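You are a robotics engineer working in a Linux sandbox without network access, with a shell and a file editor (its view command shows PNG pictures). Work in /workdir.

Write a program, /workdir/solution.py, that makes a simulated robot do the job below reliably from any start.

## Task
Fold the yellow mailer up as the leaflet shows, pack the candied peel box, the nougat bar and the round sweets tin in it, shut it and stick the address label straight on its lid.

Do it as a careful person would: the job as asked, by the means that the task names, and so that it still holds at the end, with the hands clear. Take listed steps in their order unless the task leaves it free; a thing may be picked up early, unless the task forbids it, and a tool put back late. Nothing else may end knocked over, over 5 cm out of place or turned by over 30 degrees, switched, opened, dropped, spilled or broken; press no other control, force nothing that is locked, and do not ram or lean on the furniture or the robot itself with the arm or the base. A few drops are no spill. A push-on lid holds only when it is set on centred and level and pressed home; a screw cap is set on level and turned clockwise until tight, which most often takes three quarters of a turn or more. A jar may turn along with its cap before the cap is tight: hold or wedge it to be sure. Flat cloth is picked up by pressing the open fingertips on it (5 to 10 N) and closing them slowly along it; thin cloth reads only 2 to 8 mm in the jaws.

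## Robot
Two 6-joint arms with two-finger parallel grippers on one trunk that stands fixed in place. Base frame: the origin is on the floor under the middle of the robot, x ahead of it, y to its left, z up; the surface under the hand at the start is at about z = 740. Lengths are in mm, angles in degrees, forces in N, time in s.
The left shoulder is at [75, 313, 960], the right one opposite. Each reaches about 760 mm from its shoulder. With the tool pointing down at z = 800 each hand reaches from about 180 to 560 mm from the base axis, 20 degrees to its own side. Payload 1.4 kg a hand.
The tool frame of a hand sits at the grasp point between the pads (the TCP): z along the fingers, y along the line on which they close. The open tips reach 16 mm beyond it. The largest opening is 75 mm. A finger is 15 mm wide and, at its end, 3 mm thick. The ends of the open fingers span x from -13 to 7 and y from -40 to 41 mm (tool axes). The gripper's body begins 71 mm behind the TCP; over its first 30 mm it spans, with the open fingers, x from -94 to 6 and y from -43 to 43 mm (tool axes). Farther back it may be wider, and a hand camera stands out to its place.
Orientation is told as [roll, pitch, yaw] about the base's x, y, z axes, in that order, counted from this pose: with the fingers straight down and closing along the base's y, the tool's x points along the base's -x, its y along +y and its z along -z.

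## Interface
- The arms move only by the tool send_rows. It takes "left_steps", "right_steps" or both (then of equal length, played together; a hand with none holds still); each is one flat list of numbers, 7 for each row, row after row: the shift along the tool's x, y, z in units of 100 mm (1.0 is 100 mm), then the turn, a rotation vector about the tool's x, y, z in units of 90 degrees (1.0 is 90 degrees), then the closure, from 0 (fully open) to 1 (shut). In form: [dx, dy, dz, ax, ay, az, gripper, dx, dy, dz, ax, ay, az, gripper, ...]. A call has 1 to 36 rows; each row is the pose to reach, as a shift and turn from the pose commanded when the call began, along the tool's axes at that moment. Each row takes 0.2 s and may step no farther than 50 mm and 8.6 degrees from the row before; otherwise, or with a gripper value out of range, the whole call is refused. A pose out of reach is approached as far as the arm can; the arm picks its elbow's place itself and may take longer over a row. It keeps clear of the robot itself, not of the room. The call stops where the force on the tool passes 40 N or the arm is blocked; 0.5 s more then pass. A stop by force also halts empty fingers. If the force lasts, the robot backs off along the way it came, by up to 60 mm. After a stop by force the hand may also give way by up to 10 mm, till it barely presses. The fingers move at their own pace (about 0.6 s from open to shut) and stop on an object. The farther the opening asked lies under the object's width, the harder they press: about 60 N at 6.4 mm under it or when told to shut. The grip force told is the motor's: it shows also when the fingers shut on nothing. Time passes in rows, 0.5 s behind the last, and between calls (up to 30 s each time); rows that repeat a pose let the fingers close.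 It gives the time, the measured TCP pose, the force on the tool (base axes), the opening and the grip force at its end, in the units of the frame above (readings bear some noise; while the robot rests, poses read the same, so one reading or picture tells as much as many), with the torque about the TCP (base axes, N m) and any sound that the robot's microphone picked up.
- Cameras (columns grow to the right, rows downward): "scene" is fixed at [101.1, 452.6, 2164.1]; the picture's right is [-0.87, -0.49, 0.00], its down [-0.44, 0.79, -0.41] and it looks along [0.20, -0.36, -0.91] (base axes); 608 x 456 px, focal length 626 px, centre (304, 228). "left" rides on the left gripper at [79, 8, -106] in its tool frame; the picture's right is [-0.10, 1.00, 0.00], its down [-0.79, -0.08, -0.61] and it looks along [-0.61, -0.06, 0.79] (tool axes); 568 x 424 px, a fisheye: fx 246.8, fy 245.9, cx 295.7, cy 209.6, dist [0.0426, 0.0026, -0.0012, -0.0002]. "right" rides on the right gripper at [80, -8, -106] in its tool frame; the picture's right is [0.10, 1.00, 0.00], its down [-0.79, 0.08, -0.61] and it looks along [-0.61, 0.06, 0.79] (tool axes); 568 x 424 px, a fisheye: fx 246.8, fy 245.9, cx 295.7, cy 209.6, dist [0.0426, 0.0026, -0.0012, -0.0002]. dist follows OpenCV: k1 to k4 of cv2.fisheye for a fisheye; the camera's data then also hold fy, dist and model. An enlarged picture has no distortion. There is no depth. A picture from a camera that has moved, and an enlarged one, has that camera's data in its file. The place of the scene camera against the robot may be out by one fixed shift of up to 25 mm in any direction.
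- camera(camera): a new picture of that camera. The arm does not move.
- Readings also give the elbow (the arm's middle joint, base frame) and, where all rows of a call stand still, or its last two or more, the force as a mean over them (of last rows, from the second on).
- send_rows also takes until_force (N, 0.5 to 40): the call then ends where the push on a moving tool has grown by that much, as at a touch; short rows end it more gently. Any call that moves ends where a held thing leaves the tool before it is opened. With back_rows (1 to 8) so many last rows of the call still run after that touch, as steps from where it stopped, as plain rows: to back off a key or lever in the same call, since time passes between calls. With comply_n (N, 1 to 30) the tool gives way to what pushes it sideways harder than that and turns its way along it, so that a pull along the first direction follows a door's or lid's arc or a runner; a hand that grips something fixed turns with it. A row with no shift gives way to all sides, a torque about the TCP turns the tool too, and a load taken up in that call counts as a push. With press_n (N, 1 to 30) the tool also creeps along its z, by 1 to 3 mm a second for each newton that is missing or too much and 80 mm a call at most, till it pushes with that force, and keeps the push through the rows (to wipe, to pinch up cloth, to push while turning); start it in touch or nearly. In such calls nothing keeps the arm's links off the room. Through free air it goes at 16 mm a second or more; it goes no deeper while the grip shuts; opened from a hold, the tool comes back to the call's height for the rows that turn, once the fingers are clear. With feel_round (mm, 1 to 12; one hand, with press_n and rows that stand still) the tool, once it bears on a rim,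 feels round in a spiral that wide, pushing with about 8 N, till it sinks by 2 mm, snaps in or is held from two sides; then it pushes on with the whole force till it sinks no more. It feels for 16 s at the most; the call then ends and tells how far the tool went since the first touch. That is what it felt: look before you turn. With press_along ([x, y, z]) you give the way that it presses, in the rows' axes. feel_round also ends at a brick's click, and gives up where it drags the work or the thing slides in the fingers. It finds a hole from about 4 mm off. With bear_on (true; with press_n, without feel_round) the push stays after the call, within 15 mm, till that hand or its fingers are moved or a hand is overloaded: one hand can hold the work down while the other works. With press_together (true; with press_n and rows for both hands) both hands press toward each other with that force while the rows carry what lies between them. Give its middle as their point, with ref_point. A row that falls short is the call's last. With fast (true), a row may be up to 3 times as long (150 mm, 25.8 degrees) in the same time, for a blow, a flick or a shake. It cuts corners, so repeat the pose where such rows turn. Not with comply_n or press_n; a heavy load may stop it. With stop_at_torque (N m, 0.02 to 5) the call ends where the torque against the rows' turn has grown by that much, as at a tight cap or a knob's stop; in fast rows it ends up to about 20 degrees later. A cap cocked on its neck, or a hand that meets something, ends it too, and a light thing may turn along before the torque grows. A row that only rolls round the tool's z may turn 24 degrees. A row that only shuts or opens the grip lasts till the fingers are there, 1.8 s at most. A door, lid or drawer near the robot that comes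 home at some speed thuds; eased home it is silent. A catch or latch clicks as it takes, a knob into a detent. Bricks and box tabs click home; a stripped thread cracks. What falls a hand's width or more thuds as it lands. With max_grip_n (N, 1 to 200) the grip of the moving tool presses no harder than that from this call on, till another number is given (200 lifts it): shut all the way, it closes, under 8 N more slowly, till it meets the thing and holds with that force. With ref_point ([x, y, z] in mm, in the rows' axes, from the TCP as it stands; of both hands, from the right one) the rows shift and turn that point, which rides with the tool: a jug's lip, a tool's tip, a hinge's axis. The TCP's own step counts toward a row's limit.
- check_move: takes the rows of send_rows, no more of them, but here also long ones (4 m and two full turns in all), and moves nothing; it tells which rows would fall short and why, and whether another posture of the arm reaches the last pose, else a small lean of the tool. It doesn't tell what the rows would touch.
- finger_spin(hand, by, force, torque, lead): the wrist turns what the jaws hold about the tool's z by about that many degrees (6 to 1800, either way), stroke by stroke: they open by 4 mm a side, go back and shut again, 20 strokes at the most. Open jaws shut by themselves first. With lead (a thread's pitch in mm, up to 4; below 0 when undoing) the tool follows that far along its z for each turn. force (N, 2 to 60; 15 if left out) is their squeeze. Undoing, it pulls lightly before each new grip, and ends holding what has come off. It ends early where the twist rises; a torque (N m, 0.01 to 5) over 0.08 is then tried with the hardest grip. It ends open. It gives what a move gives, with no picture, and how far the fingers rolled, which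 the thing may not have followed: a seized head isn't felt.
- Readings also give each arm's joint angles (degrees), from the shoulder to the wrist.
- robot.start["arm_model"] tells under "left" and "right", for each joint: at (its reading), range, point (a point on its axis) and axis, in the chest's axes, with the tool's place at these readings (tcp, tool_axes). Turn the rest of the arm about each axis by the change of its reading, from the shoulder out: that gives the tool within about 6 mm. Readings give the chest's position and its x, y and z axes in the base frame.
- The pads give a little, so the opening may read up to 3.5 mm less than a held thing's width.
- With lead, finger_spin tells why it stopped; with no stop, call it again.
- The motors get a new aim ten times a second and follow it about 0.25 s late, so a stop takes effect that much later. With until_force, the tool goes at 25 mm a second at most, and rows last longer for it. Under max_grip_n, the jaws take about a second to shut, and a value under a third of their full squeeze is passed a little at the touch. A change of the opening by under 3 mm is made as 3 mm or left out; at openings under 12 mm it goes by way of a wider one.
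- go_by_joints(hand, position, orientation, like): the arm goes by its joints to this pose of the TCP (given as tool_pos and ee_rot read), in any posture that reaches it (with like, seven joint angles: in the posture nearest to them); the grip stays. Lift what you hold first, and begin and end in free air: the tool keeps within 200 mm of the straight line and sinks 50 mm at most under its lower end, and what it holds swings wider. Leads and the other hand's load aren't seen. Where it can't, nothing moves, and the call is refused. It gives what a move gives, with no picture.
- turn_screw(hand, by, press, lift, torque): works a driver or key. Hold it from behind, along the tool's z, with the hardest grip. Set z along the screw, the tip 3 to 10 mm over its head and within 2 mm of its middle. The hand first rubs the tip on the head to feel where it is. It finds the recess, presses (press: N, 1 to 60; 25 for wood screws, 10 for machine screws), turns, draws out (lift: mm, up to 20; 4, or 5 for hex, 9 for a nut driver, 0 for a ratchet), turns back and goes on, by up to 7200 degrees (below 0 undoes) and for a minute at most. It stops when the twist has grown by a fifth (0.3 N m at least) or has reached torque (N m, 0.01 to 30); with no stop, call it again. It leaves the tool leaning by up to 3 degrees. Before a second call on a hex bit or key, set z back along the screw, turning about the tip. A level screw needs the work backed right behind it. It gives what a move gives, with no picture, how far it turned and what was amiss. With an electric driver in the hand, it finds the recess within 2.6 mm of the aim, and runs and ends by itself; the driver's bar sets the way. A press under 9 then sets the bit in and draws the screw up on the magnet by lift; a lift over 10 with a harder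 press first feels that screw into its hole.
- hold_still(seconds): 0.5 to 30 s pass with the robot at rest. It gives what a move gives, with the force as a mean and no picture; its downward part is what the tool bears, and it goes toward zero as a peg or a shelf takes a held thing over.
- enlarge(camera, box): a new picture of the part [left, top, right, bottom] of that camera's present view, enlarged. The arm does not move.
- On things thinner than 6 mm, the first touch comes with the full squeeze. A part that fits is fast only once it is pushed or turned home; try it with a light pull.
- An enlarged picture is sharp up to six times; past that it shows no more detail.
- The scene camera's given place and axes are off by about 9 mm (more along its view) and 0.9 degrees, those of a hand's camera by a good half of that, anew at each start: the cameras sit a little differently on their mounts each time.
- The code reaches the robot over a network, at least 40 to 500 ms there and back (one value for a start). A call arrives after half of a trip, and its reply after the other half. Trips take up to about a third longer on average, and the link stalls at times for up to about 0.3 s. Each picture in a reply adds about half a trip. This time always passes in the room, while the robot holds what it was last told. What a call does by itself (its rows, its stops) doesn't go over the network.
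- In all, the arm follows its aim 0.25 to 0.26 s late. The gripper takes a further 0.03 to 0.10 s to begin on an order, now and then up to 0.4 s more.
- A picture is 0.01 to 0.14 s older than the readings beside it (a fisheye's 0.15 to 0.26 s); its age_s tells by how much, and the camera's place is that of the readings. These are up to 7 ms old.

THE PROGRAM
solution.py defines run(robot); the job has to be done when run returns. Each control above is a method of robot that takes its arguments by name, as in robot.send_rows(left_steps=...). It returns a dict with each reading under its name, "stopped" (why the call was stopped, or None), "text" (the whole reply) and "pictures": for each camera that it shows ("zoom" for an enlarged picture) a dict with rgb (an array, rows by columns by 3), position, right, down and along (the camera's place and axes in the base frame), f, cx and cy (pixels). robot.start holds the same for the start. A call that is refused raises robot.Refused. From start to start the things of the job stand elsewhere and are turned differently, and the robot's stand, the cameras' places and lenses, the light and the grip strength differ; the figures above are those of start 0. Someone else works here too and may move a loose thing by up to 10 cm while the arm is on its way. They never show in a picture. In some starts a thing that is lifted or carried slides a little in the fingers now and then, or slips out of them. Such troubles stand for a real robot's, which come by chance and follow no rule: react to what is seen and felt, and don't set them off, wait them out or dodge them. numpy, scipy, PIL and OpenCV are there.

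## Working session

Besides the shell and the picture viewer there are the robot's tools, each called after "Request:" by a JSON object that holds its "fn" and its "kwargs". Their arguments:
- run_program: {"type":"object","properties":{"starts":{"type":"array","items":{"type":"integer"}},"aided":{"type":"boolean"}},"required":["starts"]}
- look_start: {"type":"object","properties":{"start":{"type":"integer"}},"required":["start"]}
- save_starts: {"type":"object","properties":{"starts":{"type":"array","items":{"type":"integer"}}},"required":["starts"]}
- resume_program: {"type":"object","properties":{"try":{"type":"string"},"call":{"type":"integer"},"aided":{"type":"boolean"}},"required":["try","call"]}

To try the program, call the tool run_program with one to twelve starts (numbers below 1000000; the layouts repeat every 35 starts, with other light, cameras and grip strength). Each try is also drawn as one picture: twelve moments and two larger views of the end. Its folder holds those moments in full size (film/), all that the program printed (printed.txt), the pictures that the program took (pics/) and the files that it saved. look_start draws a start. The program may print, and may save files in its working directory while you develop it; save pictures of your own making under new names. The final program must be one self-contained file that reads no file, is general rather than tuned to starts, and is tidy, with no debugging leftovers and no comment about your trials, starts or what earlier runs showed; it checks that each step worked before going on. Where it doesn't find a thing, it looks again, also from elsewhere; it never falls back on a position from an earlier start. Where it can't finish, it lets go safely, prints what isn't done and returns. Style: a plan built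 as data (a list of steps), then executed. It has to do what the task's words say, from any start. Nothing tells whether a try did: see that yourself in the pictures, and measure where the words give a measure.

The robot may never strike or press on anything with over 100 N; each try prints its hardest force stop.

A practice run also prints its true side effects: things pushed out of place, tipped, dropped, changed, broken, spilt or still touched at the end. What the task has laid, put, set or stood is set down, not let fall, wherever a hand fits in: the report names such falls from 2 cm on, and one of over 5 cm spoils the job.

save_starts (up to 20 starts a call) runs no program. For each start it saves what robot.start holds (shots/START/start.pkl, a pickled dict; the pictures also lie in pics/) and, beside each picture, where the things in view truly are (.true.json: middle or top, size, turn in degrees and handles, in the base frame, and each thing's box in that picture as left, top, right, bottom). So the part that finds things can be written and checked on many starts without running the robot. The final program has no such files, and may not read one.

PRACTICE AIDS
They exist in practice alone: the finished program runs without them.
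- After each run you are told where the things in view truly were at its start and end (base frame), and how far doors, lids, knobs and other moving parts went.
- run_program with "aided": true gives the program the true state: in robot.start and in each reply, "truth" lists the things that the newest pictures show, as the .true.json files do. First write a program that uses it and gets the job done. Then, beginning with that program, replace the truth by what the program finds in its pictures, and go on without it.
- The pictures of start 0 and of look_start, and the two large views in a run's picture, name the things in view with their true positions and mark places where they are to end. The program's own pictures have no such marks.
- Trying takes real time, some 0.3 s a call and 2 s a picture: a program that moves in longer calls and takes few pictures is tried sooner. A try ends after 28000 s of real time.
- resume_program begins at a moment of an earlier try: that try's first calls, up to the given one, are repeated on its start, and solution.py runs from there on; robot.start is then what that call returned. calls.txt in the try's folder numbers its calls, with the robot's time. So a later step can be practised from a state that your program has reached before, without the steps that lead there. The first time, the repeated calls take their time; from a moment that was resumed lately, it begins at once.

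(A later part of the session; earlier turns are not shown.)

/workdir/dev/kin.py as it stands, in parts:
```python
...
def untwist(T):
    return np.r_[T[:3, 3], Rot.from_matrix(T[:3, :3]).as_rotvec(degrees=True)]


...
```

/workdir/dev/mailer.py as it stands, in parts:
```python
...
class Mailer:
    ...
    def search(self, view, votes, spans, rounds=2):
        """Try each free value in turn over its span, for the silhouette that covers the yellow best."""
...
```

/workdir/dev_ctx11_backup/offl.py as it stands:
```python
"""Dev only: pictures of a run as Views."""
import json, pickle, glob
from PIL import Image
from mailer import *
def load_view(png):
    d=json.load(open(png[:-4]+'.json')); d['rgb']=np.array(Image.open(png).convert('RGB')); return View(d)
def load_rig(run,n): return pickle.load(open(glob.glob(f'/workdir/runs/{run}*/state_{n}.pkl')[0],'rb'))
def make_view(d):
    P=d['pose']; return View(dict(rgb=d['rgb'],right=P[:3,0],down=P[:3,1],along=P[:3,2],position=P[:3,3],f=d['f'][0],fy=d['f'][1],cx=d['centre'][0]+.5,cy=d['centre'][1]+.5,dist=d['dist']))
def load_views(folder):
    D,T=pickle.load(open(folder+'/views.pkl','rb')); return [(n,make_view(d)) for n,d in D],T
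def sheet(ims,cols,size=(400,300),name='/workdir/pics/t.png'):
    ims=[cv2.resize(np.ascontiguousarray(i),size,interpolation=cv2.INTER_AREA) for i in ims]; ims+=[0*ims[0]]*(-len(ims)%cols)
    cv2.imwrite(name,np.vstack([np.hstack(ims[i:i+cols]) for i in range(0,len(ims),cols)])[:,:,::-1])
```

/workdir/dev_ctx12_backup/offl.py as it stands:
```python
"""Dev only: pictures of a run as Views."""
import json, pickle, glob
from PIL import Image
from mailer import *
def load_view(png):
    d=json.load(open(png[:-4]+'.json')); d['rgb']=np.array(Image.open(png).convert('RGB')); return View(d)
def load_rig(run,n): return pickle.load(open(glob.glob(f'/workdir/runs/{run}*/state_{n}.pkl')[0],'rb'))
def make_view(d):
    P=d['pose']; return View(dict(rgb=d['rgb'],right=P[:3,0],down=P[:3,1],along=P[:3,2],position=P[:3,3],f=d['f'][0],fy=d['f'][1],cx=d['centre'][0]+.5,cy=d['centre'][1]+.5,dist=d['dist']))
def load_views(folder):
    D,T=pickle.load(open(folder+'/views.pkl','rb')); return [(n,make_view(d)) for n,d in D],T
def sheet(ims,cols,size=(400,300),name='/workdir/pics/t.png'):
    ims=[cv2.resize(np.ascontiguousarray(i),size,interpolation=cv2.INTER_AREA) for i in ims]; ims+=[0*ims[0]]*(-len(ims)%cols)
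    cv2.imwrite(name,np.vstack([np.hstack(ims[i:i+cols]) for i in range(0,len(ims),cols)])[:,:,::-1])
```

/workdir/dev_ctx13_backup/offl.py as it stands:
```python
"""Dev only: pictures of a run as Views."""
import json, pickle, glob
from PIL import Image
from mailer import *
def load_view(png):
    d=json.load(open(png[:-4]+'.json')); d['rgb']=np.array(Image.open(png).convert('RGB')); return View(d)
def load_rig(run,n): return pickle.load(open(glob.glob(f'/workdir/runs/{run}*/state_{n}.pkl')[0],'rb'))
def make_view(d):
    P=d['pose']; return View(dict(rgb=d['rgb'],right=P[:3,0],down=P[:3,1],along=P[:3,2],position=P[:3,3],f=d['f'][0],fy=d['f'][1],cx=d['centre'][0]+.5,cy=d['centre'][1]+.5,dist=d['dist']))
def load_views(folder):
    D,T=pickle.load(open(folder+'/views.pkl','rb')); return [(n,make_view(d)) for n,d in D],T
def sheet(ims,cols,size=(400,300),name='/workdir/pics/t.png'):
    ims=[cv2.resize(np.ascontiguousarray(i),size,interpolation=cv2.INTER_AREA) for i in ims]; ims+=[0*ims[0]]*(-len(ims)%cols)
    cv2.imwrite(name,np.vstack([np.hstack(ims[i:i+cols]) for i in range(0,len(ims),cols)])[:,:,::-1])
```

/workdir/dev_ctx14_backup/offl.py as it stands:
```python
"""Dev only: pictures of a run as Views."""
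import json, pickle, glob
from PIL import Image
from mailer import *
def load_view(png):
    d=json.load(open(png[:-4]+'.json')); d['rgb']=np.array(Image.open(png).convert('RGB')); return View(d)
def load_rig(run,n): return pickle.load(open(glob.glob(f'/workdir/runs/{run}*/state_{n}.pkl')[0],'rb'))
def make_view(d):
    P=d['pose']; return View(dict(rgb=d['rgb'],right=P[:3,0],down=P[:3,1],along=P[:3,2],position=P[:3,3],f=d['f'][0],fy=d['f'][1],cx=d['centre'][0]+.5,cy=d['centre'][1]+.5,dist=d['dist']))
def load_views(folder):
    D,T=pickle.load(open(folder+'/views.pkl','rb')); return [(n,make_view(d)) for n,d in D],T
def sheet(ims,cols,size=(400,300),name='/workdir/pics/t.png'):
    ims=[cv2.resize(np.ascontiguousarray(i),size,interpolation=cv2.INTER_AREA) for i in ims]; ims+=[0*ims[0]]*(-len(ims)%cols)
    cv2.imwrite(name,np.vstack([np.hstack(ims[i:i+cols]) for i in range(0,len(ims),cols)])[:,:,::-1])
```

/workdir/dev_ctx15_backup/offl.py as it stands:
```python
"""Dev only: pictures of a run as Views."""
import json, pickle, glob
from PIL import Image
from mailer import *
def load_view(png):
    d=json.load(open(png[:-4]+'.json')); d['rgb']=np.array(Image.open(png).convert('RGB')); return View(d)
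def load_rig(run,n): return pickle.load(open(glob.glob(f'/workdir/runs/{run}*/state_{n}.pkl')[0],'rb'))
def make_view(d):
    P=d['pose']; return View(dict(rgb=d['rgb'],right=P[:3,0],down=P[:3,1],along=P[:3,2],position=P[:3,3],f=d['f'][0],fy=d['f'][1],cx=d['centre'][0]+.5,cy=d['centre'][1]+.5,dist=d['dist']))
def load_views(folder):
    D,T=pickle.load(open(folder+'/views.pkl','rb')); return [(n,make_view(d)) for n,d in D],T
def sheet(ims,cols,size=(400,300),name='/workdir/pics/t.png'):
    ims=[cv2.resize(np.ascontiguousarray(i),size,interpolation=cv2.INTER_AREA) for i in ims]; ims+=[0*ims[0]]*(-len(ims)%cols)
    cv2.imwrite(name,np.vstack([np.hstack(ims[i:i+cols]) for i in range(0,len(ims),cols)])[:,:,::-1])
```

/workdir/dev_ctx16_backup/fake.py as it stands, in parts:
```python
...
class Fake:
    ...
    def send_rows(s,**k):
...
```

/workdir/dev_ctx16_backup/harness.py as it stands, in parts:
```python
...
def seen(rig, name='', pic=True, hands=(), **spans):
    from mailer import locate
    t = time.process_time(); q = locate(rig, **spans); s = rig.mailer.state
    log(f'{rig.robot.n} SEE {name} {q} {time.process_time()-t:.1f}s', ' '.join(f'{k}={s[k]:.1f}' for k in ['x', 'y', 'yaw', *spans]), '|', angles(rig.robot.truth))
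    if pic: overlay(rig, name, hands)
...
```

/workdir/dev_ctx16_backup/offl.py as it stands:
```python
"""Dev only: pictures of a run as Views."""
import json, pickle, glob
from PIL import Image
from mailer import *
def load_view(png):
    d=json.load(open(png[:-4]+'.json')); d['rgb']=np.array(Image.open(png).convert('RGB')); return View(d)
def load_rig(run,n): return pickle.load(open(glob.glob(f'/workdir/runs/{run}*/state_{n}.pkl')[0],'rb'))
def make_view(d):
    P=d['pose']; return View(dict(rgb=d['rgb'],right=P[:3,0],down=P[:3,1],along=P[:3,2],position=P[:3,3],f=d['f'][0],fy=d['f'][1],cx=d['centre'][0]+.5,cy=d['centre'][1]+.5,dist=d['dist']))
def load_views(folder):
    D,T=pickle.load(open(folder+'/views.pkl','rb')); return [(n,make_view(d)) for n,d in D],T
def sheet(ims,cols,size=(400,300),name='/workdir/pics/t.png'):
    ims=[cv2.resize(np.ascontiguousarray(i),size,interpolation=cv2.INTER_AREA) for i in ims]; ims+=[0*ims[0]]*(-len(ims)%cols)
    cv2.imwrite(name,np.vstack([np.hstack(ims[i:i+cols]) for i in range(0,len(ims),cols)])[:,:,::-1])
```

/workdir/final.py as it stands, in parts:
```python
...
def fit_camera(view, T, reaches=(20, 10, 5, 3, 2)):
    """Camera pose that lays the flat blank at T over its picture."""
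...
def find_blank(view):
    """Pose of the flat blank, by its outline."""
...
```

View /workdir/pics/t.png

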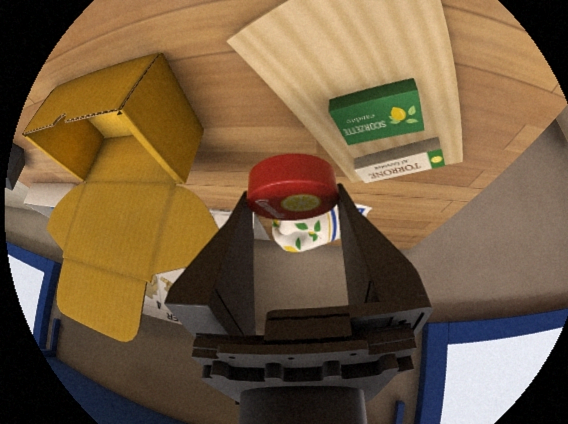

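Request:
{"fn": "resume_program", "kwargs": {"try": "083_start30", "call": 328, "aided": true}}

```text
start 30: the program ran to its end; ended at 785 s after 1 calls; force stops 0; side effects: parcel sweets was dropped, not set down; round sweets tin was let fall 10 cm into its place; picture: runs/085_start30/film.png
truly, at the start (base frame, mm): yellow mailer middle [380.0, -89.0, 741.0], turned -116.0 degrees; candied peel box middle [397.0, 297.0, 757.0], turned -65.0 degrees; yellow mailer inside top [384.0, -90.0, 743.0], turned -116.0 degrees; nougat bar middle [467.0, 336.0, 757.0], turned -58.0 degrees; round sweets tin middle [327.0, 258.0, 757.0], turned -61.0 degrees; address label middle [372.0, -456.0, 815.0], turned -62.0 degrees; yellow mailer front wall middle [299.0, -49.0, 741.0], turned to 0.0 degrees (shut 90.0, open 0.0); yellow mailer right front ear middle [252.0, -148.0, 741.0], turned to -0.0 degrees (shut 90.0, open 0.0); yellow mailer right outer wall middle [325.0, -201.0, 741.0], turned to -0.0 degrees (shut 90.0, open 0.0); yellow mailer right wall top middle [308.0, -237.0, 741.0], turned to 0.0 degrees (shut 90.0, open 0.0); yellow mailer back wall middle [462.0, -128.0, 741.0], turned to -0.0 degrees (shut 90.0, open 0.0); yellow mailer right back ear middle [413.0, -226.0, 741.0], turned to 0.0 degrees (shut 90.0, open 0.0); yellow mailer left front ear middle [348.0, 48.0, 741.0], turned to -0.0 degrees (shut 90.0, open 0.0); yellow mailer right inner wall middle [291.0, -272.0, 741.0], turned to 0.0 degrees (shut 90.0, open 0.0); yellow mailer left outer wall middle [435.0, 24.0, 741.0], turned to -0.0 degrees (shut 90.0, open 0.0); yellow mailer left back ear middle [508.0, -30.0, 741.0], turned to 0.0 degrees (shut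 90.0, open 0.0)
truly, at the end (base frame, mm): yellow mailer middle [386.0, 19.0, 741.0], turned -90.0 degrees; candied peel box middle [397.0, 297.0, 757.0], turned -65.0 degrees; nougat bar middle [467.0, 336.0, 757.0], turned -58.0 degrees; round sweets tin middle [366.0, 162.0, 749.0], turned -33.0 degrees; address label middle [372.0, -456.0, 815.0], turned -62.0 degrees; yellow mailer left wall top middle [386.0, 105.0, 815.0], turned to 87.8 degrees (shut 90.0, open 0.0); yellow mailer lid middle [443.0, 20.0, 867.0], turned to -1.1 degrees (shut 90.0, open 0.0); yellow mailer left lid wing middle [442.0, 124.0, 866.0], turned to 1.2 degrees (shut 90.0, open 0.0); yellow mailer left inner wall middle [386.0, 101.0, 779.0], turned to 91.6 degrees (shut 90.0, open 0.0); yellow mailer left front ear middle [355.0, 105.0, 777.0], turned to 89.5 degrees (shut 90.0, open 0.0); yellow mailer front wall middle [332.0, 19.0, 778.0], turned to 89.1 degrees (shut 90.0, open 0.0); yellow mailer left outer wall middle [386.0, 108.0, 778.0], turned to 89.6 degrees (shut 90.0, open 0.0); yellow mailer back wall middle [441.0, 20.0, 778.0], turned to 89.1 degrees (shut 90.0, open 0.0); yellow mailer tuck flap middle [446.0, 20.0, 952.0], turned to -0.7 degrees (shut 90.0, open 0.0); yellow mailer right wall top middle [386.0, -66.0, 815.0], turned to 89.3 degrees (shut 90.0, open 0.0); yellow mailer right inner wall middle [386.0, -62.0, 779.0], turned to 90.1 degrees (shut 90.0, open 0.0)
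truly, parts that move: yellow mailer front wall turns from 90 (shut) to 0 (open) degrees: 0 at the start, 0 to 89.1 on the way, 89.1 at the end; yellow mailer right front ear turns from 90 (shut) to 0 (open) degrees: -0 at the start, -0 to -0 on the way, -0 at the end; yellow mailer right outer wall turns from 90 (shut) to 0 (open) degrees: -0 at the start, -0 to -0 on the way, -0 at the end; yellow mailer right wall top turns from 90 (shut) to 0 (open) degrees: 0 at the start, 0 to 89.3 on the way, 89.3 at the end; yellow mailer back wall turns from 90 (shut) to 0 (open) degrees: -0 at the start, -0 to 89.1 on the way, 89.1 at the end; yellow mailer right back ear turns from 90 (shut) to 0 (open) degrees: 0 at the start, 0 to 0 on the way, 0 at the end; yellow mailer left front ear turns from 90 (shut) to 0 (open) degrees: -0 at the start, -0 to 89.5 on the way, 89.5 at the end; yellow mailer right inner wall turns from 90 (shut) to 0 (open) degrees: 0 at the start, 0 to 90.1 on the way, 90.1 at the end
time_s: 784.6
left_tool_pos: [370.3, 63.5, 861.6]
left_ee_rot: [-7.9, -24.7, 3.6]
left_force: [-0.3, -0.4, 0.4]
left_wrist_torque: [-0.01, -0.01, 0.0]
left_grip_width: 30.4
left_grasp_force: 0.1
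left_joint angles: [37.6, 17.3, 0.0, 113.5, 25.1, 99.7, 37.4]
left_elbow: [138.1, 239.9, 1211.9]
right_tool_pos: [226.0, -465.3, 977.3]
right_ee_rot: [1.4, 1.7, 0.3]
right_force: [-0.7, 0.3, 0.9]
right_wrist_torque: [0.0, 0.0, 0.01]
right_grip_width: 33.7
right_grasp_force: 0.0
right_joint angles: [-38.1, 0.9, 0.0, 104.7, 76.6, 90.0, -38.4]
right_elbow: [78.9, -315.1, 1224.1]
left joints allow a turn about the tool's z of: [160.0, -80.0]
chest position: [-0.0, 0.0, 960.1]
chest axes: [[1.0, 0.0, 0.0], [0.0, 1.0, 0.0], [0.0, 0.0, 1.0]]
stopped in row 9 (left hand): the held thing left the tool; the commanded pose is now the measured one
{'name': 'round sweets tin', 'centre': [366.0, 162.0, 749.0], 'size': [53.0, 53.0, 17.0], 'yaw': -33.0, 'tilt': 180, 'foot_top_z': [740.0, 757.0]}
```

```bash
cd /workdir && cat > solution.py <<'E'
import numpy as np
from scipy.spatial.transform import Rotation as Rot
def run(robot):
    s=robot.start
    R=Rot.from_euler('xyz',s['left_ee_rot'],degrees=True).as_matrix()@np.diag([-1.,1,-1])
    rows=[]
    for k in range(1,13):
        rows+=list(R.T@np.array([0,-0.21*k,0]))+[0,0,0,1]
    r=robot.send_rows(left_steps=[float(x) for x in rows],max_grip_n=20)
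    print(r['stopped'],r['left_grip_width'],r['left_grasp_force'],r['left_tool_pos'])
E
cd dev && python3 -c "
from offl import *
import glob
fs=sorted(glob.glob('/workdir/runs/083_start28/pics/*.png'))
fs=[f for f in fs if 3<int(f.split('/')[-1][:3])<53 and not ('zoom' in f and 10<int(f.split('/')[-1][:3])<50)]
print([f.split('/')[-1] for f in fs])
v=load_view(fs[0]); blank=find_blank(v); print(untwist(blank))
for f in fs[2:-1]:
    raw=load_view(f); pose,misfit,seen=fit_camera(raw,blank,(40,25,12,6,3,2)); print(f[-13:],seen.sum(),np.median(np.abs(misfit)).round(2),untwist(inv(raw.told)@pose).round(1))
sheet([load_view(f).rgb for f in fs[:12]],4,(380,285))"
```

```text
['004_scene.png', '008_zoom.png', '012_left.png', '015_left.png', '020_left.png', '024_left.png', '026_left.png', '029_left.png', '032_left.png', '036_right.png', '040_right.png', '043_right.png', '047_right.png', '051_zoom.png']
[460. 175. 740.   0.   0.  84.]
/012_left.png 51 0.5 [133.6 -35.3 169.4  -5.7 -27.6   4.1]
/015_left.png 72 0.3 [165.3  22.   -4.8   3.9 -18.9   1.3]
/020_left.png 35 0.53 [ 19.  -47.   49.8  -3.4 -11.3  -7.9]
/024_left.png 62 0.42 [-107.   -40.   -21.1    0.1   11.8    5.4]
/026_left.png 26 0.33 [  57.3 -131.7   99.5  -24.7  -22.9   -3.2]
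/029_left.png 51 0.56 [114.1  43.   19.   10.1 -15.7   7.5]
/032_left.png 36 0.23 [ 32.4 -31.8  89.7  -4.8  -8.7   3.5]
036_right.png 49 0.27 [-163.3  -99.9   10.8   -1.8   51.5    1.2]
040_right.png 0 nan [224.  234.9 225.5  41.2 -92.4 112.3]
043_right.png 41 0.21 [  10.8 -114.8  -62.   -24.1  -11.3   -1. ]
047_right.png 8 0.09 [ 46.5 -90.5 143.2 -12.3  21.   -4.2]
numpy/_core/fromnumeric.py:3860: RuntimeWarning: Mean of empty slice.
  return _methods._mean(a, axis=axis, dtype=dtype,
numpy/_core/_methods.py:144: RuntimeWarning: invalid value encountered in scalar divide
  ret = ret.dtype.type(ret / rcount)
```

Request:
{"fn": "resume_program", "kwargs": {"try": "083_start30", "call": 327}}

```text
start 30: the program ran to its end; ended at 784 s after 1 calls; force stops 0; side effects: parcel sweets was dropped, not set down; round sweets tin was let fall 8 cm into its place; picture: runs/086_start30/film.png
truly, at the start (base frame, mm): yellow mailer middle [380.0, -89.0, 741.0], turned -116.0 degrees; candied peel box middle [397.0, 297.0, 757.0], turned -65.0 degrees; yellow mailer inside top [384.0, -90.0, 743.0], turned -116.0 degrees; nougat bar middle [467.0, 336.0, 757.0], turned -58.0 degrees; round sweets tin middle [327.0, 258.0, 757.0], turned -61.0 degrees; address label middle [372.0, -456.0, 815.0], turned -62.0 degrees; yellow mailer front wall middle [299.0, -49.0, 741.0], turned to 0.0 degrees (shut 90.0, open 0.0); yellow mailer right front ear middle [252.0, -148.0, 741.0], turned to -0.0 degrees (shut 90.0, open 0.0); yellow mailer right outer wall middle [325.0, -201.0, 741.0], turned to -0.0 degrees (shut 90.0, open 0.0); yellow mailer right wall top middle [308.0, -237.0, 741.0], turned to 0.0 degrees (shut 90.0, open 0.0); yellow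 mailer back wall middle [462.0, -128.0, 741.0], turned to -0.0 degrees (shut 90.0, open 0.0); yellow mailer right back ear middle [413.0, -226.0, 741.0], turned to 0.0 degrees (shut 90.0, open 0.0); yellow mailer left front ear middle [348.0, 48.0, 741.0], turned to -0.0 degrees (shut 90.0, open 0.0); yellow mailer right inner wall middle [291.0, -272.0, 741.0], turned to 0.0 degrees (shut 90.0, open 0.0); yellow mailer left outer wall middle [435.0, 24.0, 741.0], turned to -0.0 degrees (shut 90.0, open 0.0); yellow mailer left back ear middle [508.0, -30.0, 741.0], turned to 0.0 degrees (shut 90.0, open 0.0)
truly, at the end (base frame, mm): yellow mailer middle [386.0, 19.0, 741.0], turned -90.0 degrees; candied peel box middle [397.0, 297.0, 757.0], turned -65.0 degrees; yellow mailer inside top [390.0, 19.0, 743.0], turned -90.0 degrees; nougat bar middle [467.0, 336.0, 757.0], turned -58.0 degrees; round sweets tin middle [362.0, 118.0, 767.0], turned 1.0 degrees; address label middle [372.0, -456.0, 815.0], turned -62.0 degrees; yellow mailer left wall top middle [386.0, 104.0, 815.0], turned to 87.8 degrees (shut 90.0, open 0.0); yellow mailer left lid wing middle [442.0, 123.0, 866.0], turned to 1.2 degrees (shut 90.0, open 0.0); yellow mailer lid middle [443.0, 19.0, 867.0], turned to -1.1 degrees (shut 90.0, open 0.0); yellow mailer left inner wall middle [386.0, 101.0, 779.0], turned to 91.6 degrees (shut 90.0, open 0.0); yellow mailer left front ear middle [355.0, 104.0, 777.0], turned to 89.5 degrees (shut 90.0, open 0.0); yellow mailer left outer wall middle [386.0, 108.0, 778.0], turned to 89.6 degrees (shut 90.0, open 0.0); yellow mailer front wall middle [332.0, 19.0, 778.0], turned to 89.1 degrees (shut 90.0, open 0.0); yellow mailer tuck flap middle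 [446.0, 19.0, 952.0], turned to -0.7 degrees (shut 90.0, open 0.0); yellow mailer back wall middle [441.0, 19.0, 778.0], turned to 89.1 degrees (shut 90.0, open 0.0); yellow mailer right wall top middle [386.0, -66.0, 815.0], turned to 89.3 degrees (shut 90.0, open 0.0)
truly, parts that move: yellow mailer front wall turns from 90 (shut) to 0 (open) degrees: 0 at the start, 0 to 89.1 on the way, 89.1 at the end; yellow mailer right front ear turns from 90 (shut) to 0 (open) degrees: -0 at the start, -0 to -0 on the way, -0 at the end; yellow mailer right outer wall turns from 90 (shut) to 0 (open) degrees: -0 at the start, -0 to -0 on the way, -0 at the end; yellow mailer right wall top turns from 90 (shut) to 0 (open) degrees: 0 at the start, 0 to 89.3 on the way, 89.3 at the end; yellow mailer back wall turns from 90 (shut) to 0 (open) degrees: -0 at the start, -0 to 89.1 on the way, 89.1 at the end; yellow mailer right back ear turns from 90 (shut) to 0 (open) degrees: 0 at the start, 0 to 0 on the way, 0 at the end; yellow mailer left front ear turns from 90 (shut) to 0 (open) degrees: -0 at the start, -0 to 89.5 on the way, 89.5 at the end; yellow mailer right inner wall turns from 90 (shut) to 0 (open) degrees: 0 at the start, 0 to 0 on the way, 0 at the end
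stopped in row 8 (left hand): the held thing left the tool; the commanded pose is now the measured one 27.7 0.0 [368.6, 83.5, 868.6]
```

View /workdir/pics/t.png

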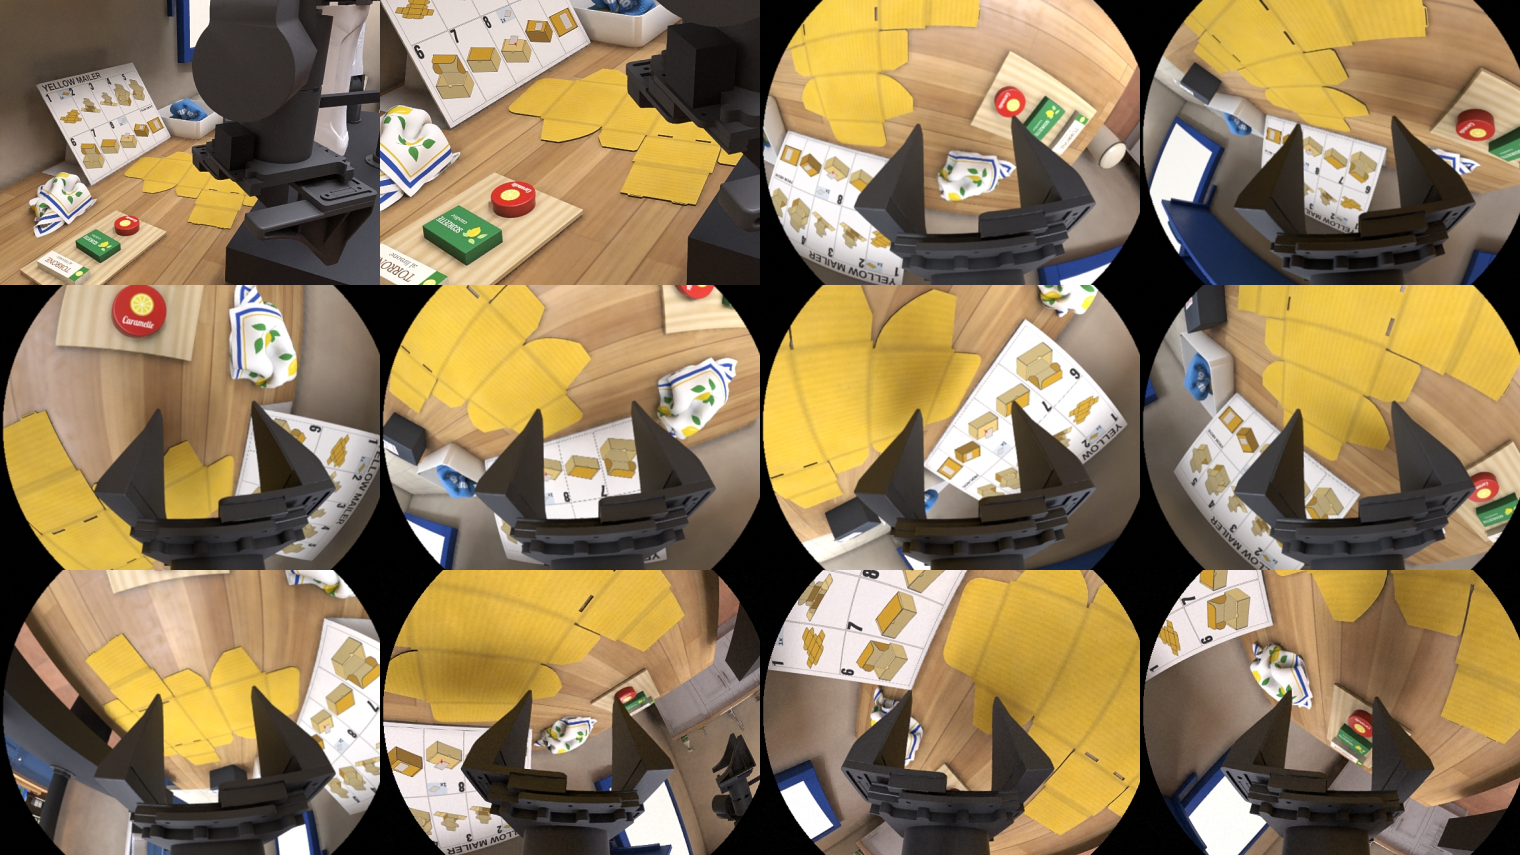

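```bash
cd /workdir && cat > cams.py <<'E'
import glob,json,re,numpy as np
D={}
for f in glob.glob('runs/*/pics/000_scene.json')+glob.glob('shots/*/pics/*scene.json'):
    s=int(re.search(r'(?:start|shots/)(\d+)',f)[1]); d=json.load(open(f)); D[s]=d
by={}
for s,d in sorted(D.items()): by.setdefault(s%35,[]).append(f"{s}:({d['position'][0]:.0f},{d['position'][1]:.0f},{d['position'][2]:.0f}) f{d['f']:.0f}")
for l in sorted(by): print(l,' '.join(by[l]))
E
python3 cams.py
```

```text
0 0:(101,453,2164) f626 35:(82,436,2164) f626
1 1:(245,-58,1829) f473 36:(94,65,2157) f609
2 2:(108,455,2152) f625 37:(103,202,2161) f626
3 3:(218,-168,1753) f427 38:(306,-25,1789) f475
4 4:(180,117,1832) f460 39:(190,443,1776) f342 74:(39,232,1799) f385
5 5:(41,135,2154) f626 40:(234,-218,1790) f495
6 6:(100,-16,1745) f529 41:(274,-94,1786) f404
7 7:(256,-0,1831) f431 42:(275,-112,1836) f595
8 8:(14,312,2138) f591 43:(303,280,1835) f361
9 9:(229,-178,1782) f365 44:(128,-36,1794) f455
10 10:(183,160,1825) f408 45:(219,207,1858) f392
11 11:(226,374,1794) f480 46:(224,373,1794) f417
12 12:(208,258,1799) f405 47:(55,124,2155) f625
13 13:(167,267,1828) f607 48:(216,308,1814) f388
14 14:(276,103,1872) f481 49:(278,-70,1854) f495
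15 15:(40,138,2140) f626 50:(80,127,2152) f626
16 16:(180,62,1841) f351 51:(-144,1142,2088) f626 86:(127,312,1785) f387
17 17:(64,244,2121) f543 52:(143,293,1757) f422
18 18:(186,-75,1810) f615 53:(152,-56,1802) f520
19 19:(125,257,1735) f386 54:(228,283,1759) f371
20 20:(158,-99,1785) f430
21 21:(282,52,1835) f508
22 22:(246,-113,1819) f514
23 23:(166,265,1814) f544
24 24:(158,76,1862) f536
25 25:(190,96,1832) f452
26 26:(123,312,2131) f626
27 27:(45,277,2147) f626
28 28:(-2,843,1173) f566
29 29:(148,-102,1805) f432
30 30:(92,92,2130) f626
31 31:(11,229,2110) f626
```

Request:
{"fn": "save_starts", "kwargs": {"starts": [63,98,133,168,203,105,106,107,108,109,110,111,112,113,114,115,116,117,118,119]}}

```text
shots/63: start.pkl, pics/000_scene.true.json, pics/000_right.true.json, pics/000_left.true.json
shots/98: start.pkl, pics/000_scene.true.json, pics/000_right.true.json, pics/000_left.true.json
shots/133: start.pkl, pics/000_scene.true.json, pics/000_right.true.json, pics/000_left.true.json
shots/168: start.pkl, pics/000_scene.true.json, pics/000_right.true.json, pics/000_left.true.json
shots/203: start.pkl, pics/000_scene.true.json, pics/000_right.true.json, pics/000_left.true.json
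shots/105: start.pkl, pics/000_scene.true.json, pics/000_right.true.json, pics/000_left.true.json
shots/106: start.pkl, pics/000_scene.true.json, pics/000_right.true.json, pics/000_left.true.json
shots/107: start.pkl, pics/000_scene.true.json, pics/000_right.true.json, pics/000_left.true.json
shots/108: start.pkl, pics/000_scene.true.json, pics/000_right.true.json, pics/000_left.true.json
shots/109: start.pkl, pics/000_scene.true.json, pics/000_right.true.json, pics/000_left.true.json
shots/110: start.pkl, pics/000_scene.true.json, pics/000_right.true.json, pics/000_left.true.json
shots/111: start.pkl, pics/000_scene.true.json, pics/000_right.true.json, pics/000_left.true.json
shots/112: start.pkl, pics/000_scene.true.json, pics/000_right.true.json, pics/000_left.true.json
shots/113: start.pkl, pics/000_scene.true.json, pics/000_right.true.json, pics/000_left.true.json
shots/114: start.pkl, pics/000_scene.true.json, pics/000_right.true.json, pics/000_left.true.json
shots/115: start.pkl, pics/000_scene.true.json, pics/000_right.true.json, pics/000_left.true.json
shots/116: start.pkl, pics/000_scene.true.json, pics/000_right.true.json, pics/000_left.true.json
shots/117: start.pkl, pics/000_scene.true.json, pics/000_right.true.json, pics/000_left.true.json
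shots/118: start.pkl, pics/000_scene.true.json, pics/000_right.true.json, pics/000_left.true.json
shots/119: start.pkl, pics/000_scene.true.json, pics/000_right.true.json, pics/000_left.true.json
```

Request:
{"fn": "save_starts", "kwargs": {"starts": [120,121,122,123,124,125,126,127,128,129,130,131,132,134,135,136,140,141,142,143]}}

```text
shots/120: start.pkl, pics/000_scene.true.json, pics/000_right.true.json, pics/000_left.true.json
shots/121: start.pkl, pics/000_scene.true.json, pics/000_right.true.json, pics/000_left.true.json
shots/122: start.pkl, pics/000_scene.true.json, pics/000_right.true.json, pics/000_left.true.json
shots/123: start.pkl, pics/000_scene.true.json, pics/000_right.true.json, pics/000_left.true.json
shots/124: start.pkl, pics/000_scene.true.json, pics/000_right.true.json, pics/000_left.true.json
shots/125: start.pkl, pics/000_scene.true.json, pics/000_right.true.json, pics/000_left.true.json
shots/126: start.pkl, pics/000_scene.true.json, pics/000_right.true.json, pics/000_left.true.json
shots/127: start.pkl, pics/000_scene.true.json, pics/000_right.true.json, pics/000_left.true.json
shots/128: start.pkl, pics/000_scene.true.json, pics/000_right.true.json, pics/000_left.true.json
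shots/129: start.pkl, pics/000_scene.true.json, pics/000_right.true.json, pics/000_left.true.json
shots/130: start.pkl, pics/000_scene.true.json, pics/000_right.true.json, pics/000_left.true.json
shots/131: start.pkl, pics/000_scene.true.json, pics/000_right.true.json, pics/000_left.true.json
shots/132: start.pkl, pics/000_scene.true.json, pics/000_right.true.json, pics/000_left.true.json
shots/134: start.pkl, pics/000_scene.true.json, pics/000_right.true.json, pics/000_left.true.json
shots/135: start.pkl, pics/000_scene.true.json, pics/000_right.true.json, pics/000_left.true.json
shots/136: start.pkl, pics/000_scene.true.json, pics/000_right.true.json, pics/000_left.true.json
shots/140: start.pkl, pics/000_scene.true.json, pics/000_right.true.json, pics/000_left.true.json
shots/141: start.pkl, pics/000_scene.true.json, pics/000_right.true.json, pics/000_left.true.json
shots/142: start.pkl, pics/000_scene.true.json, pics/000_right.true.json, pics/000_left.true.json
shots/143: start.pkl, pics/000_scene.true.json, pics/000_right.true.json, pics/000_left.true.json
```

Request:
{"fn": "save_starts", "kwargs": {"starts": [144,145,146,147,148,149,150,151,152,153,154,155,156,157,158,159,160,161,162,163]}}

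```text
shots/144: start.pkl, pics/000_scene.true.json, pics/000_right.true.json, pics/000_left.true.json
shots/145: start.pkl, pics/000_scene.true.json, pics/000_right.true.json, pics/000_left.true.json
shots/146: start.pkl, pics/000_scene.true.json, pics/000_right.true.json, pics/000_left.true.json
shots/147: start.pkl, pics/000_scene.true.json, pics/000_right.true.json, pics/000_left.true.json
shots/148: start.pkl, pics/000_scene.true.json, pics/000_right.true.json, pics/000_left.true.json
shots/149: start.pkl, pics/000_scene.true.json, pics/000_right.true.json, pics/000_left.true.json
shots/150: start.pkl, pics/000_scene.true.json, pics/000_right.true.json, pics/000_left.true.json
shots/151: start.pkl, pics/000_scene.true.json, pics/000_right.true.json, pics/000_left.true.json
shots/152: start.pkl, pics/000_scene.true.json, pics/000_right.true.json, pics/000_left.true.json
shots/153: start.pkl, pics/000_scene.true.json, pics/000_right.true.json, pics/000_left.true.json
shots/154: start.pkl, pics/000_scene.true.json, pics/000_right.true.json, pics/000_left.true.json
shots/155: start.pkl, pics/000_scene.true.json, pics/000_right.true.json, pics/000_left.true.json
shots/156: start.pkl, pics/000_scene.true.json, pics/000_right.true.json, pics/000_left.true.json
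shots/157: start.pkl, pics/000_scene.true.json, pics/000_right.true.json, pics/000_left.true.json
shots/158: start.pkl, pics/000_scene.true.json, pics/000_right.true.json, pics/000_left.true.json
shots/159: start.pkl, pics/000_scene.true.json, pics/000_right.true.json, pics/000_left.true.json
shots/160: start.pkl, pics/000_scene.true.json, pics/000_right.true.json, pics/000_left.true.json
shots/161: start.pkl, pics/000_scene.true.json, pics/000_right.true.json, pics/000_left.true.json
shots/162: start.pkl, pics/000_scene.true.json, pics/000_right.true.json, pics/000_left.true.json
shots/163: start.pkl, pics/000_scene.true.json, pics/000_right.true.json, pics/000_left.true.json
```

Request:
{"fn": "save_starts", "kwargs": {"starts": [164,165,166,167,169,170,171,175,176,177,178,179,180,181,182,183,184,185,186,187]}}

```text
shots/164: start.pkl, pics/000_scene.true.json, pics/000_right.true.json, pics/000_left.true.json
shots/165: start.pkl, pics/000_scene.true.json, pics/000_right.true.json, pics/000_left.true.json
shots/166: start.pkl, pics/000_scene.true.json, pics/000_right.true.json, pics/000_left.true.json
shots/167: start.pkl, pics/000_scene.true.json, pics/000_right.true.json, pics/000_left.true.json
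shots/169: start.pkl, pics/000_scene.true.json, pics/000_right.true.json, pics/000_left.true.json
shots/170: start.pkl, pics/000_scene.true.json, pics/000_right.true.json, pics/000_left.true.json
shots/171: start.pkl, pics/000_scene.true.json, pics/000_right.true.json, pics/000_left.true.json
shots/175: start.pkl, pics/000_scene.true.json, pics/000_right.true.json, pics/000_left.true.json
shots/176: start.pkl, pics/000_scene.true.json, pics/000_right.true.json, pics/000_left.true.json
shots/177: start.pkl, pics/000_scene.true.json, pics/000_right.true.json, pics/000_left.true.json
shots/178: start.pkl, pics/000_scene.true.json, pics/000_right.true.json, pics/000_left.true.json
shots/179: start.pkl, pics/000_scene.true.json, pics/000_right.true.json, pics/000_left.true.json
shots/180: start.pkl, pics/000_scene.true.json, pics/000_right.true.json, pics/000_left.true.json
shots/181: start.pkl, pics/000_scene.true.json, pics/000_right.true.json, pics/000_left.true.json
shots/182: start.pkl, pics/000_scene.true.json, pics/000_right.true.json, pics/000_left.true.json
shots/183: start.pkl, pics/000_scene.true.json, pics/000_right.true.json, pics/000_left.true.json
shots/184: start.pkl, pics/000_scene.true.json, pics/000_right.true.json, pics/000_left.true.json
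shots/185: start.pkl, pics/000_scene.true.json, pics/000_right.true.json, pics/000_left.true.json
shots/186: start.pkl, pics/000_scene.true.json, pics/000_right.true.json, pics/000_left.true.json
shots/187: start.pkl, pics/000_scene.true.json, pics/000_right.true.json, pics/000_left.true.json
```

```bash
cd /workdir && cat > cams.py <<'E'
import glob,json,re,numpy as np
D={}
for f in glob.glob('runs/*/pics/000_scene.json')+glob.glob('shots/*/pics/*scene.json'):
    s=int(re.search(r'(?:start|shots/)(\d+)',f)[1]); d=json.load(open(f)); D[s]=d
def tilt(d):
    p=np.array(d['position'])-[390,15,740]; return np.degrees(np.arctan2(np.hypot(*p[:2]),p[2]))
print(len(D))
for s,d in sorted(D.items(),key=lambda x:-tilt(x[1]))[:14]: print(s,s%35,np.round(d['position']),round(d['f']),round(tilt(d)))
E
python3 cams.py
```

```text
134
28 28 [  -2.  843. 1173.] 566 65
123 18 [ 144. -764. 1394.] 626 51
115 10 [  61.  939. 1693.] 626 46
51 16 [-144. 1142. 2088.] 626 43
135 30 [ 193.  617. 1493.] 532 40
148 8 [ 275. -636. 1611.] 429 37
149 9 [ 220.  627. 1614.] 431 36
162 22 [ 117.  756. 1902.] 549 34
39 4 [ 190.  443. 1776.] 342 24
186 11 [  76.  347. 1798.] 412 23
116 11 [ 195.  392. 1782.] 423 22
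126 21 [ 308.  438. 1816.] 391 22
74 4 [  39.  232. 1799.] 385 21
109 4 [-117.  179. 2120.] 626 21
```

```bash
cd /workdir/dev && python3 -c "
from offl import *
fs=['/workdir/runs/083_start28/pics/000_scene.png']+['/workdir/shots/%d/pics/000_scene.png'%s for s in (123,115,135,148,149,162)]+['/workdir/runs/082_start51/pics/000_scene.png']
sheet([load_view(f).rgb for f in fs],4,(380,285))"; cat mailer.py
```

```text
from ctl import *


def rectangle(u0, u1, v0, v1):
    return np.array([(u0, v0), (u1, v0), (u1, v1), (u0, v1)], float)


def panel_table():
    """Each panel's parent, a point on its crease, the crease's axis and its outline, all as the blank lies flat."""
    ear = np.array([(84.9, 56.5), (130.5, 56.5), (134.4, 60.5), (134.4, 108.5), (109.5, 122.8), (84.9, 124.5)])
    wing = np.array([(76.6, 129), (88, 130.5), (99, 135), (110, 142), (125, 156), (140, 173), (140, 201.5), (76.6, 223.5)])
    tuck = np.array([(-71.8, 229.6), (71.8, 229.6), (71.8, 274), (69, 286), (61, 293.5), (49, 296), (-49, 296), (-61, 293.5), (-69, 286), (-71.8, 274)])
    front = np.array([(-84.9, -126.3), (-11, -126.3), (0, -115.5), (11, -126.3), (84.9, -126.3),
                      (84.9, -54), (-84.9, -54)])
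    inner = np.array([(168.2, -51), (238, -48), (238, 48), (168.2, 51)])
    table = {'base': (None, (0, 54), (-1, 0, 0), rectangle(-88.3, 88.3, -54, 54)),
             'F': ('base', (0, -54), (-1, 0, 0), front),
             'B': ('base', (0, 54), (1, 0, 0), rectangle(-84.9, 84.9, 54, 127)),
             'lid': ('B', (0, 127), (1, 0, 0), rectangle(-76.6, 76.6, 127, 229.6)),
             'tuck': ('lid', (0, 229.6), (1, 0, 0), tuck)}
    for s, n in ((1, 'r'), (-1, 'l')):
        for name, parent, u, outline in [('fe', 'F', 84.9, ear * [1, -1]),
                                         ('be', 'B', 84.9, ear),
                                         ('W', 'lid', 76.6, wing),
                                         ('O', 'base', 88.3, rectangle(88.3, 161.3, -54.8, 54.8)),
                                         ('T', n + 'O', 161.3, rectangle(161.3, 168.2, -51, 51)),
                                         ('I', n + 'T', 168.2, inner)]:
            table[n + name] = (parent, (s * u, 0), (0, -s, 0), outline * [s, 1])
    return table


PANELS = panel_table()


def panel_frames(angles):
    """For each panel, the motion that takes it from the flat blank to its folded place."""
    frames = {None: np.eye(4)}
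    for name, (parent, point, axis, _) in PANELS.items():
        R = cv2.Rodrigues(np.radians(angles.get(name, 0.)) * np.array(axis, float))[0]
        point = np.array([*point, CARD / 2])
        frames[name] = frames[parent] @ rigid(R, point - R @ point)
    return frames


def rim_samples():
    out = {}
    for name, (_, _, _, outline) in PANELS.items():
        if cv2.contourArea(outline.astype(np.float32), True) < 0:
            outline = outline[::-1]
        p, n = edge_samples(outline, 5., 6.5) if name[1:] != 'T' else (np.zeros((0, 2)),) * 2
        keep = ~((np.abs(p[:, 0]) > 237) & (np.abs(np.abs(p[:, 1]) - 28) < 13))
        out[name] = np.c_[p, np.zeros(len(p))][keep], np.c_[-n[:, 1], n[:, 0], np.zeros(len(p))][keep]
    return out


RIMS = rim_samples()


class Mailer:
    """Where the mailer stands and how far each crease is folded: x, y, yaw and an angle for each panel."""

    def __init__(self, pose):
        self.state = {}
        self.pose = pose

    @property
    def pose(self):
        return flat_pose(self.state['x'], self.state['y'], self.state['yaw'])

    @pose.setter
    def pose(self, T):
        self.state.update(x=T[0, 3], y=T[1, 3], yaw=untwist(T)[5])

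    @staticmethod
    def frames(state):
        pose = flat_pose(state['x'], state['y'], state['yaw'])
        return {name: pose @ T for name, T in panel_frames(state).items() if name}

    def faces(self, state, eye):
        """Each panel's frame, on that face of the card which is turned toward the eye."""
        return {name: T @ rigid(p=[0, 0, 0.3 + (CARD - 0.6) * (T[:3, 2] @ (eye - T[:3, 3]) > 0)]) for name, T in self.frames(state).items()}

    def corners(self, state, eye=(0, 0, 2000)):
        return [apply(T, np.c_[PANELS[name][3], np.zeros(len(PANELS[name][3]))]) for name, T in self.faces(state, eye).items()]

    def silhouette(self, view, state, scale=1.):
        corners = self.corners(state, view.pose[:3, 3])
        px = np.round(((view.project(np.vstack(corners)) + 0.5) * scale - 0.5) * 16).astype(np.int32)
        mask = np.zeros((np.array(view.bright.shape) * scale).astype(int), np.uint8)
        for outline in np.split(px, np.cumsum([len(c) for c in corners])[:-1]):
            cv2.fillPoly(mask, [outline], 1, shift=4)
        return mask

    def rim(self, state, eye):
        frames = self.faces(state, eye)
        return (np.vstack([apply(frames[name], p) for name, (p, _) in RIMS.items()]),
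                np.vstack([d @ frames[name][:3, :3].T for name, (_, d) in RIMS.items()]))

    def search(self, view, votes, spans, rounds=2):
        """Try each free value in turn over its span, for the silhouette that covers the yellow best."""
        small = cv2.resize(votes, None, fx=0.5, fy=0.5, interpolation=cv2.INTER_AREA)
        start = dict(self.state)
        for k in range(rounds):
            for name, span in spans.items():
                values = self.state.get(name, 0.) + np.linspace(-span, span, 13) / (1 + 2 * k)
                scores = [np.sum(small[:m.shape[0], :m.shape[1]] * m) - 6 * ((x - start.get(name, 0.)) / span) ** 2 for x in values
                          for m in [self.silhouette(view, {**self.state, name: x}, 0.5)]]
                self.state[name] = values[np.argmax(scores)]

    def refine(self, view, votes, spans, reaches=(8, 4, 2)):
        """Lay the silhouette's rim on the yellow's edges."""
        names, start, eye = list(spans), dict(self.state), view.pose[:3, 3]
        usual, spread = np.array([start.get(n, 0.) for n in names]), np.array([spans[n] for n in names], float)
        for reach in reaches:
            X, D = self.rim(self.state, eye)
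            px = view.project(X)
            along = view.project(X + D) - px
            n = np.c_[along[:, 1], -along[:, 0]] / (np.linalg.norm(along, axis=1, keepdims=True) + 1e-9)
            mask = self.silhouette(view, self.state).astype(np.float32)
            cover = view.sample(mask, px[:, None] + np.array([-7, -3, 3, 7])[None, :, None] * n[:, None])
            side = cover[:, :2].mean(1) - cover[:, 2:].mean(1)
            n *= np.sign(side)[:, None]
            ts = np.arange(-reach - 3, reach + 3.01, 0.5)
            line = px[:, None] + ts[None, :, None] * n[:, None]
            y, known = view.sample(view.yellow, line), view.sample(votes, line) != 0
            drop = y[:, 4:-8] - y[:, 8:-4]
            k = np.argmax(drop, 1).clip(1, drop.shape[1] - 2)
            a, b, c = (drop[np.arange(len(k)), k + i] for i in (-1, 0, 1))
            peak = ts[k + 6] + 0.5 * np.clip((a - c) / (2 * np.minimum(a - 2 * b + c, -1e-6)), -1, 1)
            edge = px + peak[:, None] * n
            ok = (np.abs(side) > 0.9) & known[:, 0] & known[:, -1] & (b > 0.12) & (b >= np.maximum(a, c))

            def errors(x):
                at = view.project(self.rim({**start, **dict(zip(names, usual + spread * x))}, eye)[0][ok])
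                return np.r_[np.sum((at - edge[ok]) * n[ok], 1), x * 0.7]
            now = (np.array([self.state.get(n, 0.) for n in names]) - usual) / spread
            fit = least_squares(lambda x: errors(x.clip(-1.4, 1.4)), now.clip(-1.3, 1.3), loss='cauchy', f_scale=reach / 3, max_nfev=5)
            self.state.update(zip(names, usual + spread * fit.x.clip(-1.4, 1.4)))


def bridge_flutes(view, near):
    """Paint over the card's cut edges where there is card on both sides of them."""
    size = int(2.6 * view.f[0] / np.linalg.norm(near - view.pose[:3, 3])) * 2 + 3
    view.yellow = cv2.morphologyEx(cv2.GaussianBlur(view.yellow, (0, 0), 0.6), cv2.MORPH_CLOSE, cv2.getStructuringElement(cv2.MORPH_ELLIPSE, (size, size)))


def yellow_votes(view, split):
    """For each pixel: 1 where the card is, -1 where the table is, 0 for what may hide the card (dark, white or grey)."""
    smooth = cv2.GaussianBlur(view.rgb.astype(np.float32), (0, 0), 1.2)
    total = smooth.sum(2) + 30
    warm = (smooth[..., 0] - smooth[..., 2]) / total
    return np.where(view.yellow > split[0], 1, np.where((warm > split[1]) & (view.bright > split[2]), -1, 0)).astype(np.float32)


def colour_split(view, mailer):
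    """Limits between the card, the table and the robot, from a picture in which the mailer's place is known."""
    mask = mailer.silhouette(view, mailer.state)
    inside = cv2.erode(mask, np.ones((7, 7))) > 0
    around = (cv2.dilate(mask, np.ones((31, 31))) > 0) & (cv2.dilate(mask, np.ones((9, 9))) == 0)
    r, g, b = np.median(view.rgb[around].astype(float), 0)
    return (np.median(view.yellow[inside]) + np.median(view.yellow[around])) / 2, 0.62 * (r - b) / (r + g + b + 30), 0.35 * r


def locate(rig, reach, spans):
    """Look for the mailer within `reach` of where it was; tells how well its silhouette and the yellow overlap."""
    box = rig.mailer
    view = rig.zoom(np.vstack(box.corners(box.state)), 6 + 0.45 * reach)
    bridge_flutes(view, box.pose[:3, 3])
    votes = yellow_votes(view, rig.split)
    spans = {'x': reach, 'y': reach, 'yaw': 5 + reach / 4.5, **spans}
    box.search(view, votes, spans)
    box.refine(view, votes, spans)
    rig.view = view
    inside = box.silhouette(view, box.state) > 0
    patches = cv2.connectedComponents((votes > 0).astype(np.uint8))[1]
    card = np.isin(patches, patches[inside & (votes > 0)])
    return np.sum(inside & card) / max(np.sum(inside & (votes < 0) | card), 0.3 * inside.sum(), 1)


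def thin_lines(view, width):
    """How strongly each pixel belongs to a line on the yellow that is no wider than this."""
    size = int(width * view.f[0] / (view.pose[2, 3] - TABLE)) * 2 + 3
    return cv2.morphologyEx(view.yellow, cv2.MORPH_BLACKHAT, np.ones((size, size)))


def ear_is_in(view, state, ear):
    """Whether the cut top edge of an ear shows where it lies when folded in, rather than where it sticks out."""
    wall, _, _, outline = PANELS[ear]
    edge = np.vstack([np.linspace(outline[5], outline[4], 9)[2:], np.linspace(outline[4], outline[3], 9)[1:]])
    edge = np.c_[edge, np.full(len(edge), CARD / 2)]
    lines = np.minimum(cv2.GaussianBlur(thin_lines(view, 2.6), (0, 0), 1.2), 0.3)
    shifts = np.array([[(x, y, 0)] for x in (-2, 0, 2) for y in (-2, 0, 2)])

    def shows(lean, angle):
        points = apply(Mailer.frames({**state, wall: lean, ear: angle})[ear], edge)
        return view.sample(lines, view.project(points + shifts)).mean(1).max()
    out, folded = (max(shows(lean, angle) for angle in angles for lean in range(52, 95, 3))
                   for angles in (range(-8, 41, 4), range(64, 121, 4)))
    log('ear', ear, out, folded)
    return out < max(0.75 * folded, 0.06)


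def table_edge(view, blank):
    """How far from the robot the table begins: where it grows brightest on the way to the blank."""
    xs, ys = blank[0, 3] + np.arange(-215, -90, 2), blank[1, 3] + np.arange(-340, 341, 8)
    px = view.project([[(x, y, TABLE) for y in ys] for x in xs])
    green = np.log(view.sample(view.rgb[..., 1].astype(np.float32), px) + 10)
    return xs[np.argmax(np.median(green[4:] - green[:-4], 1)) + 2]
```

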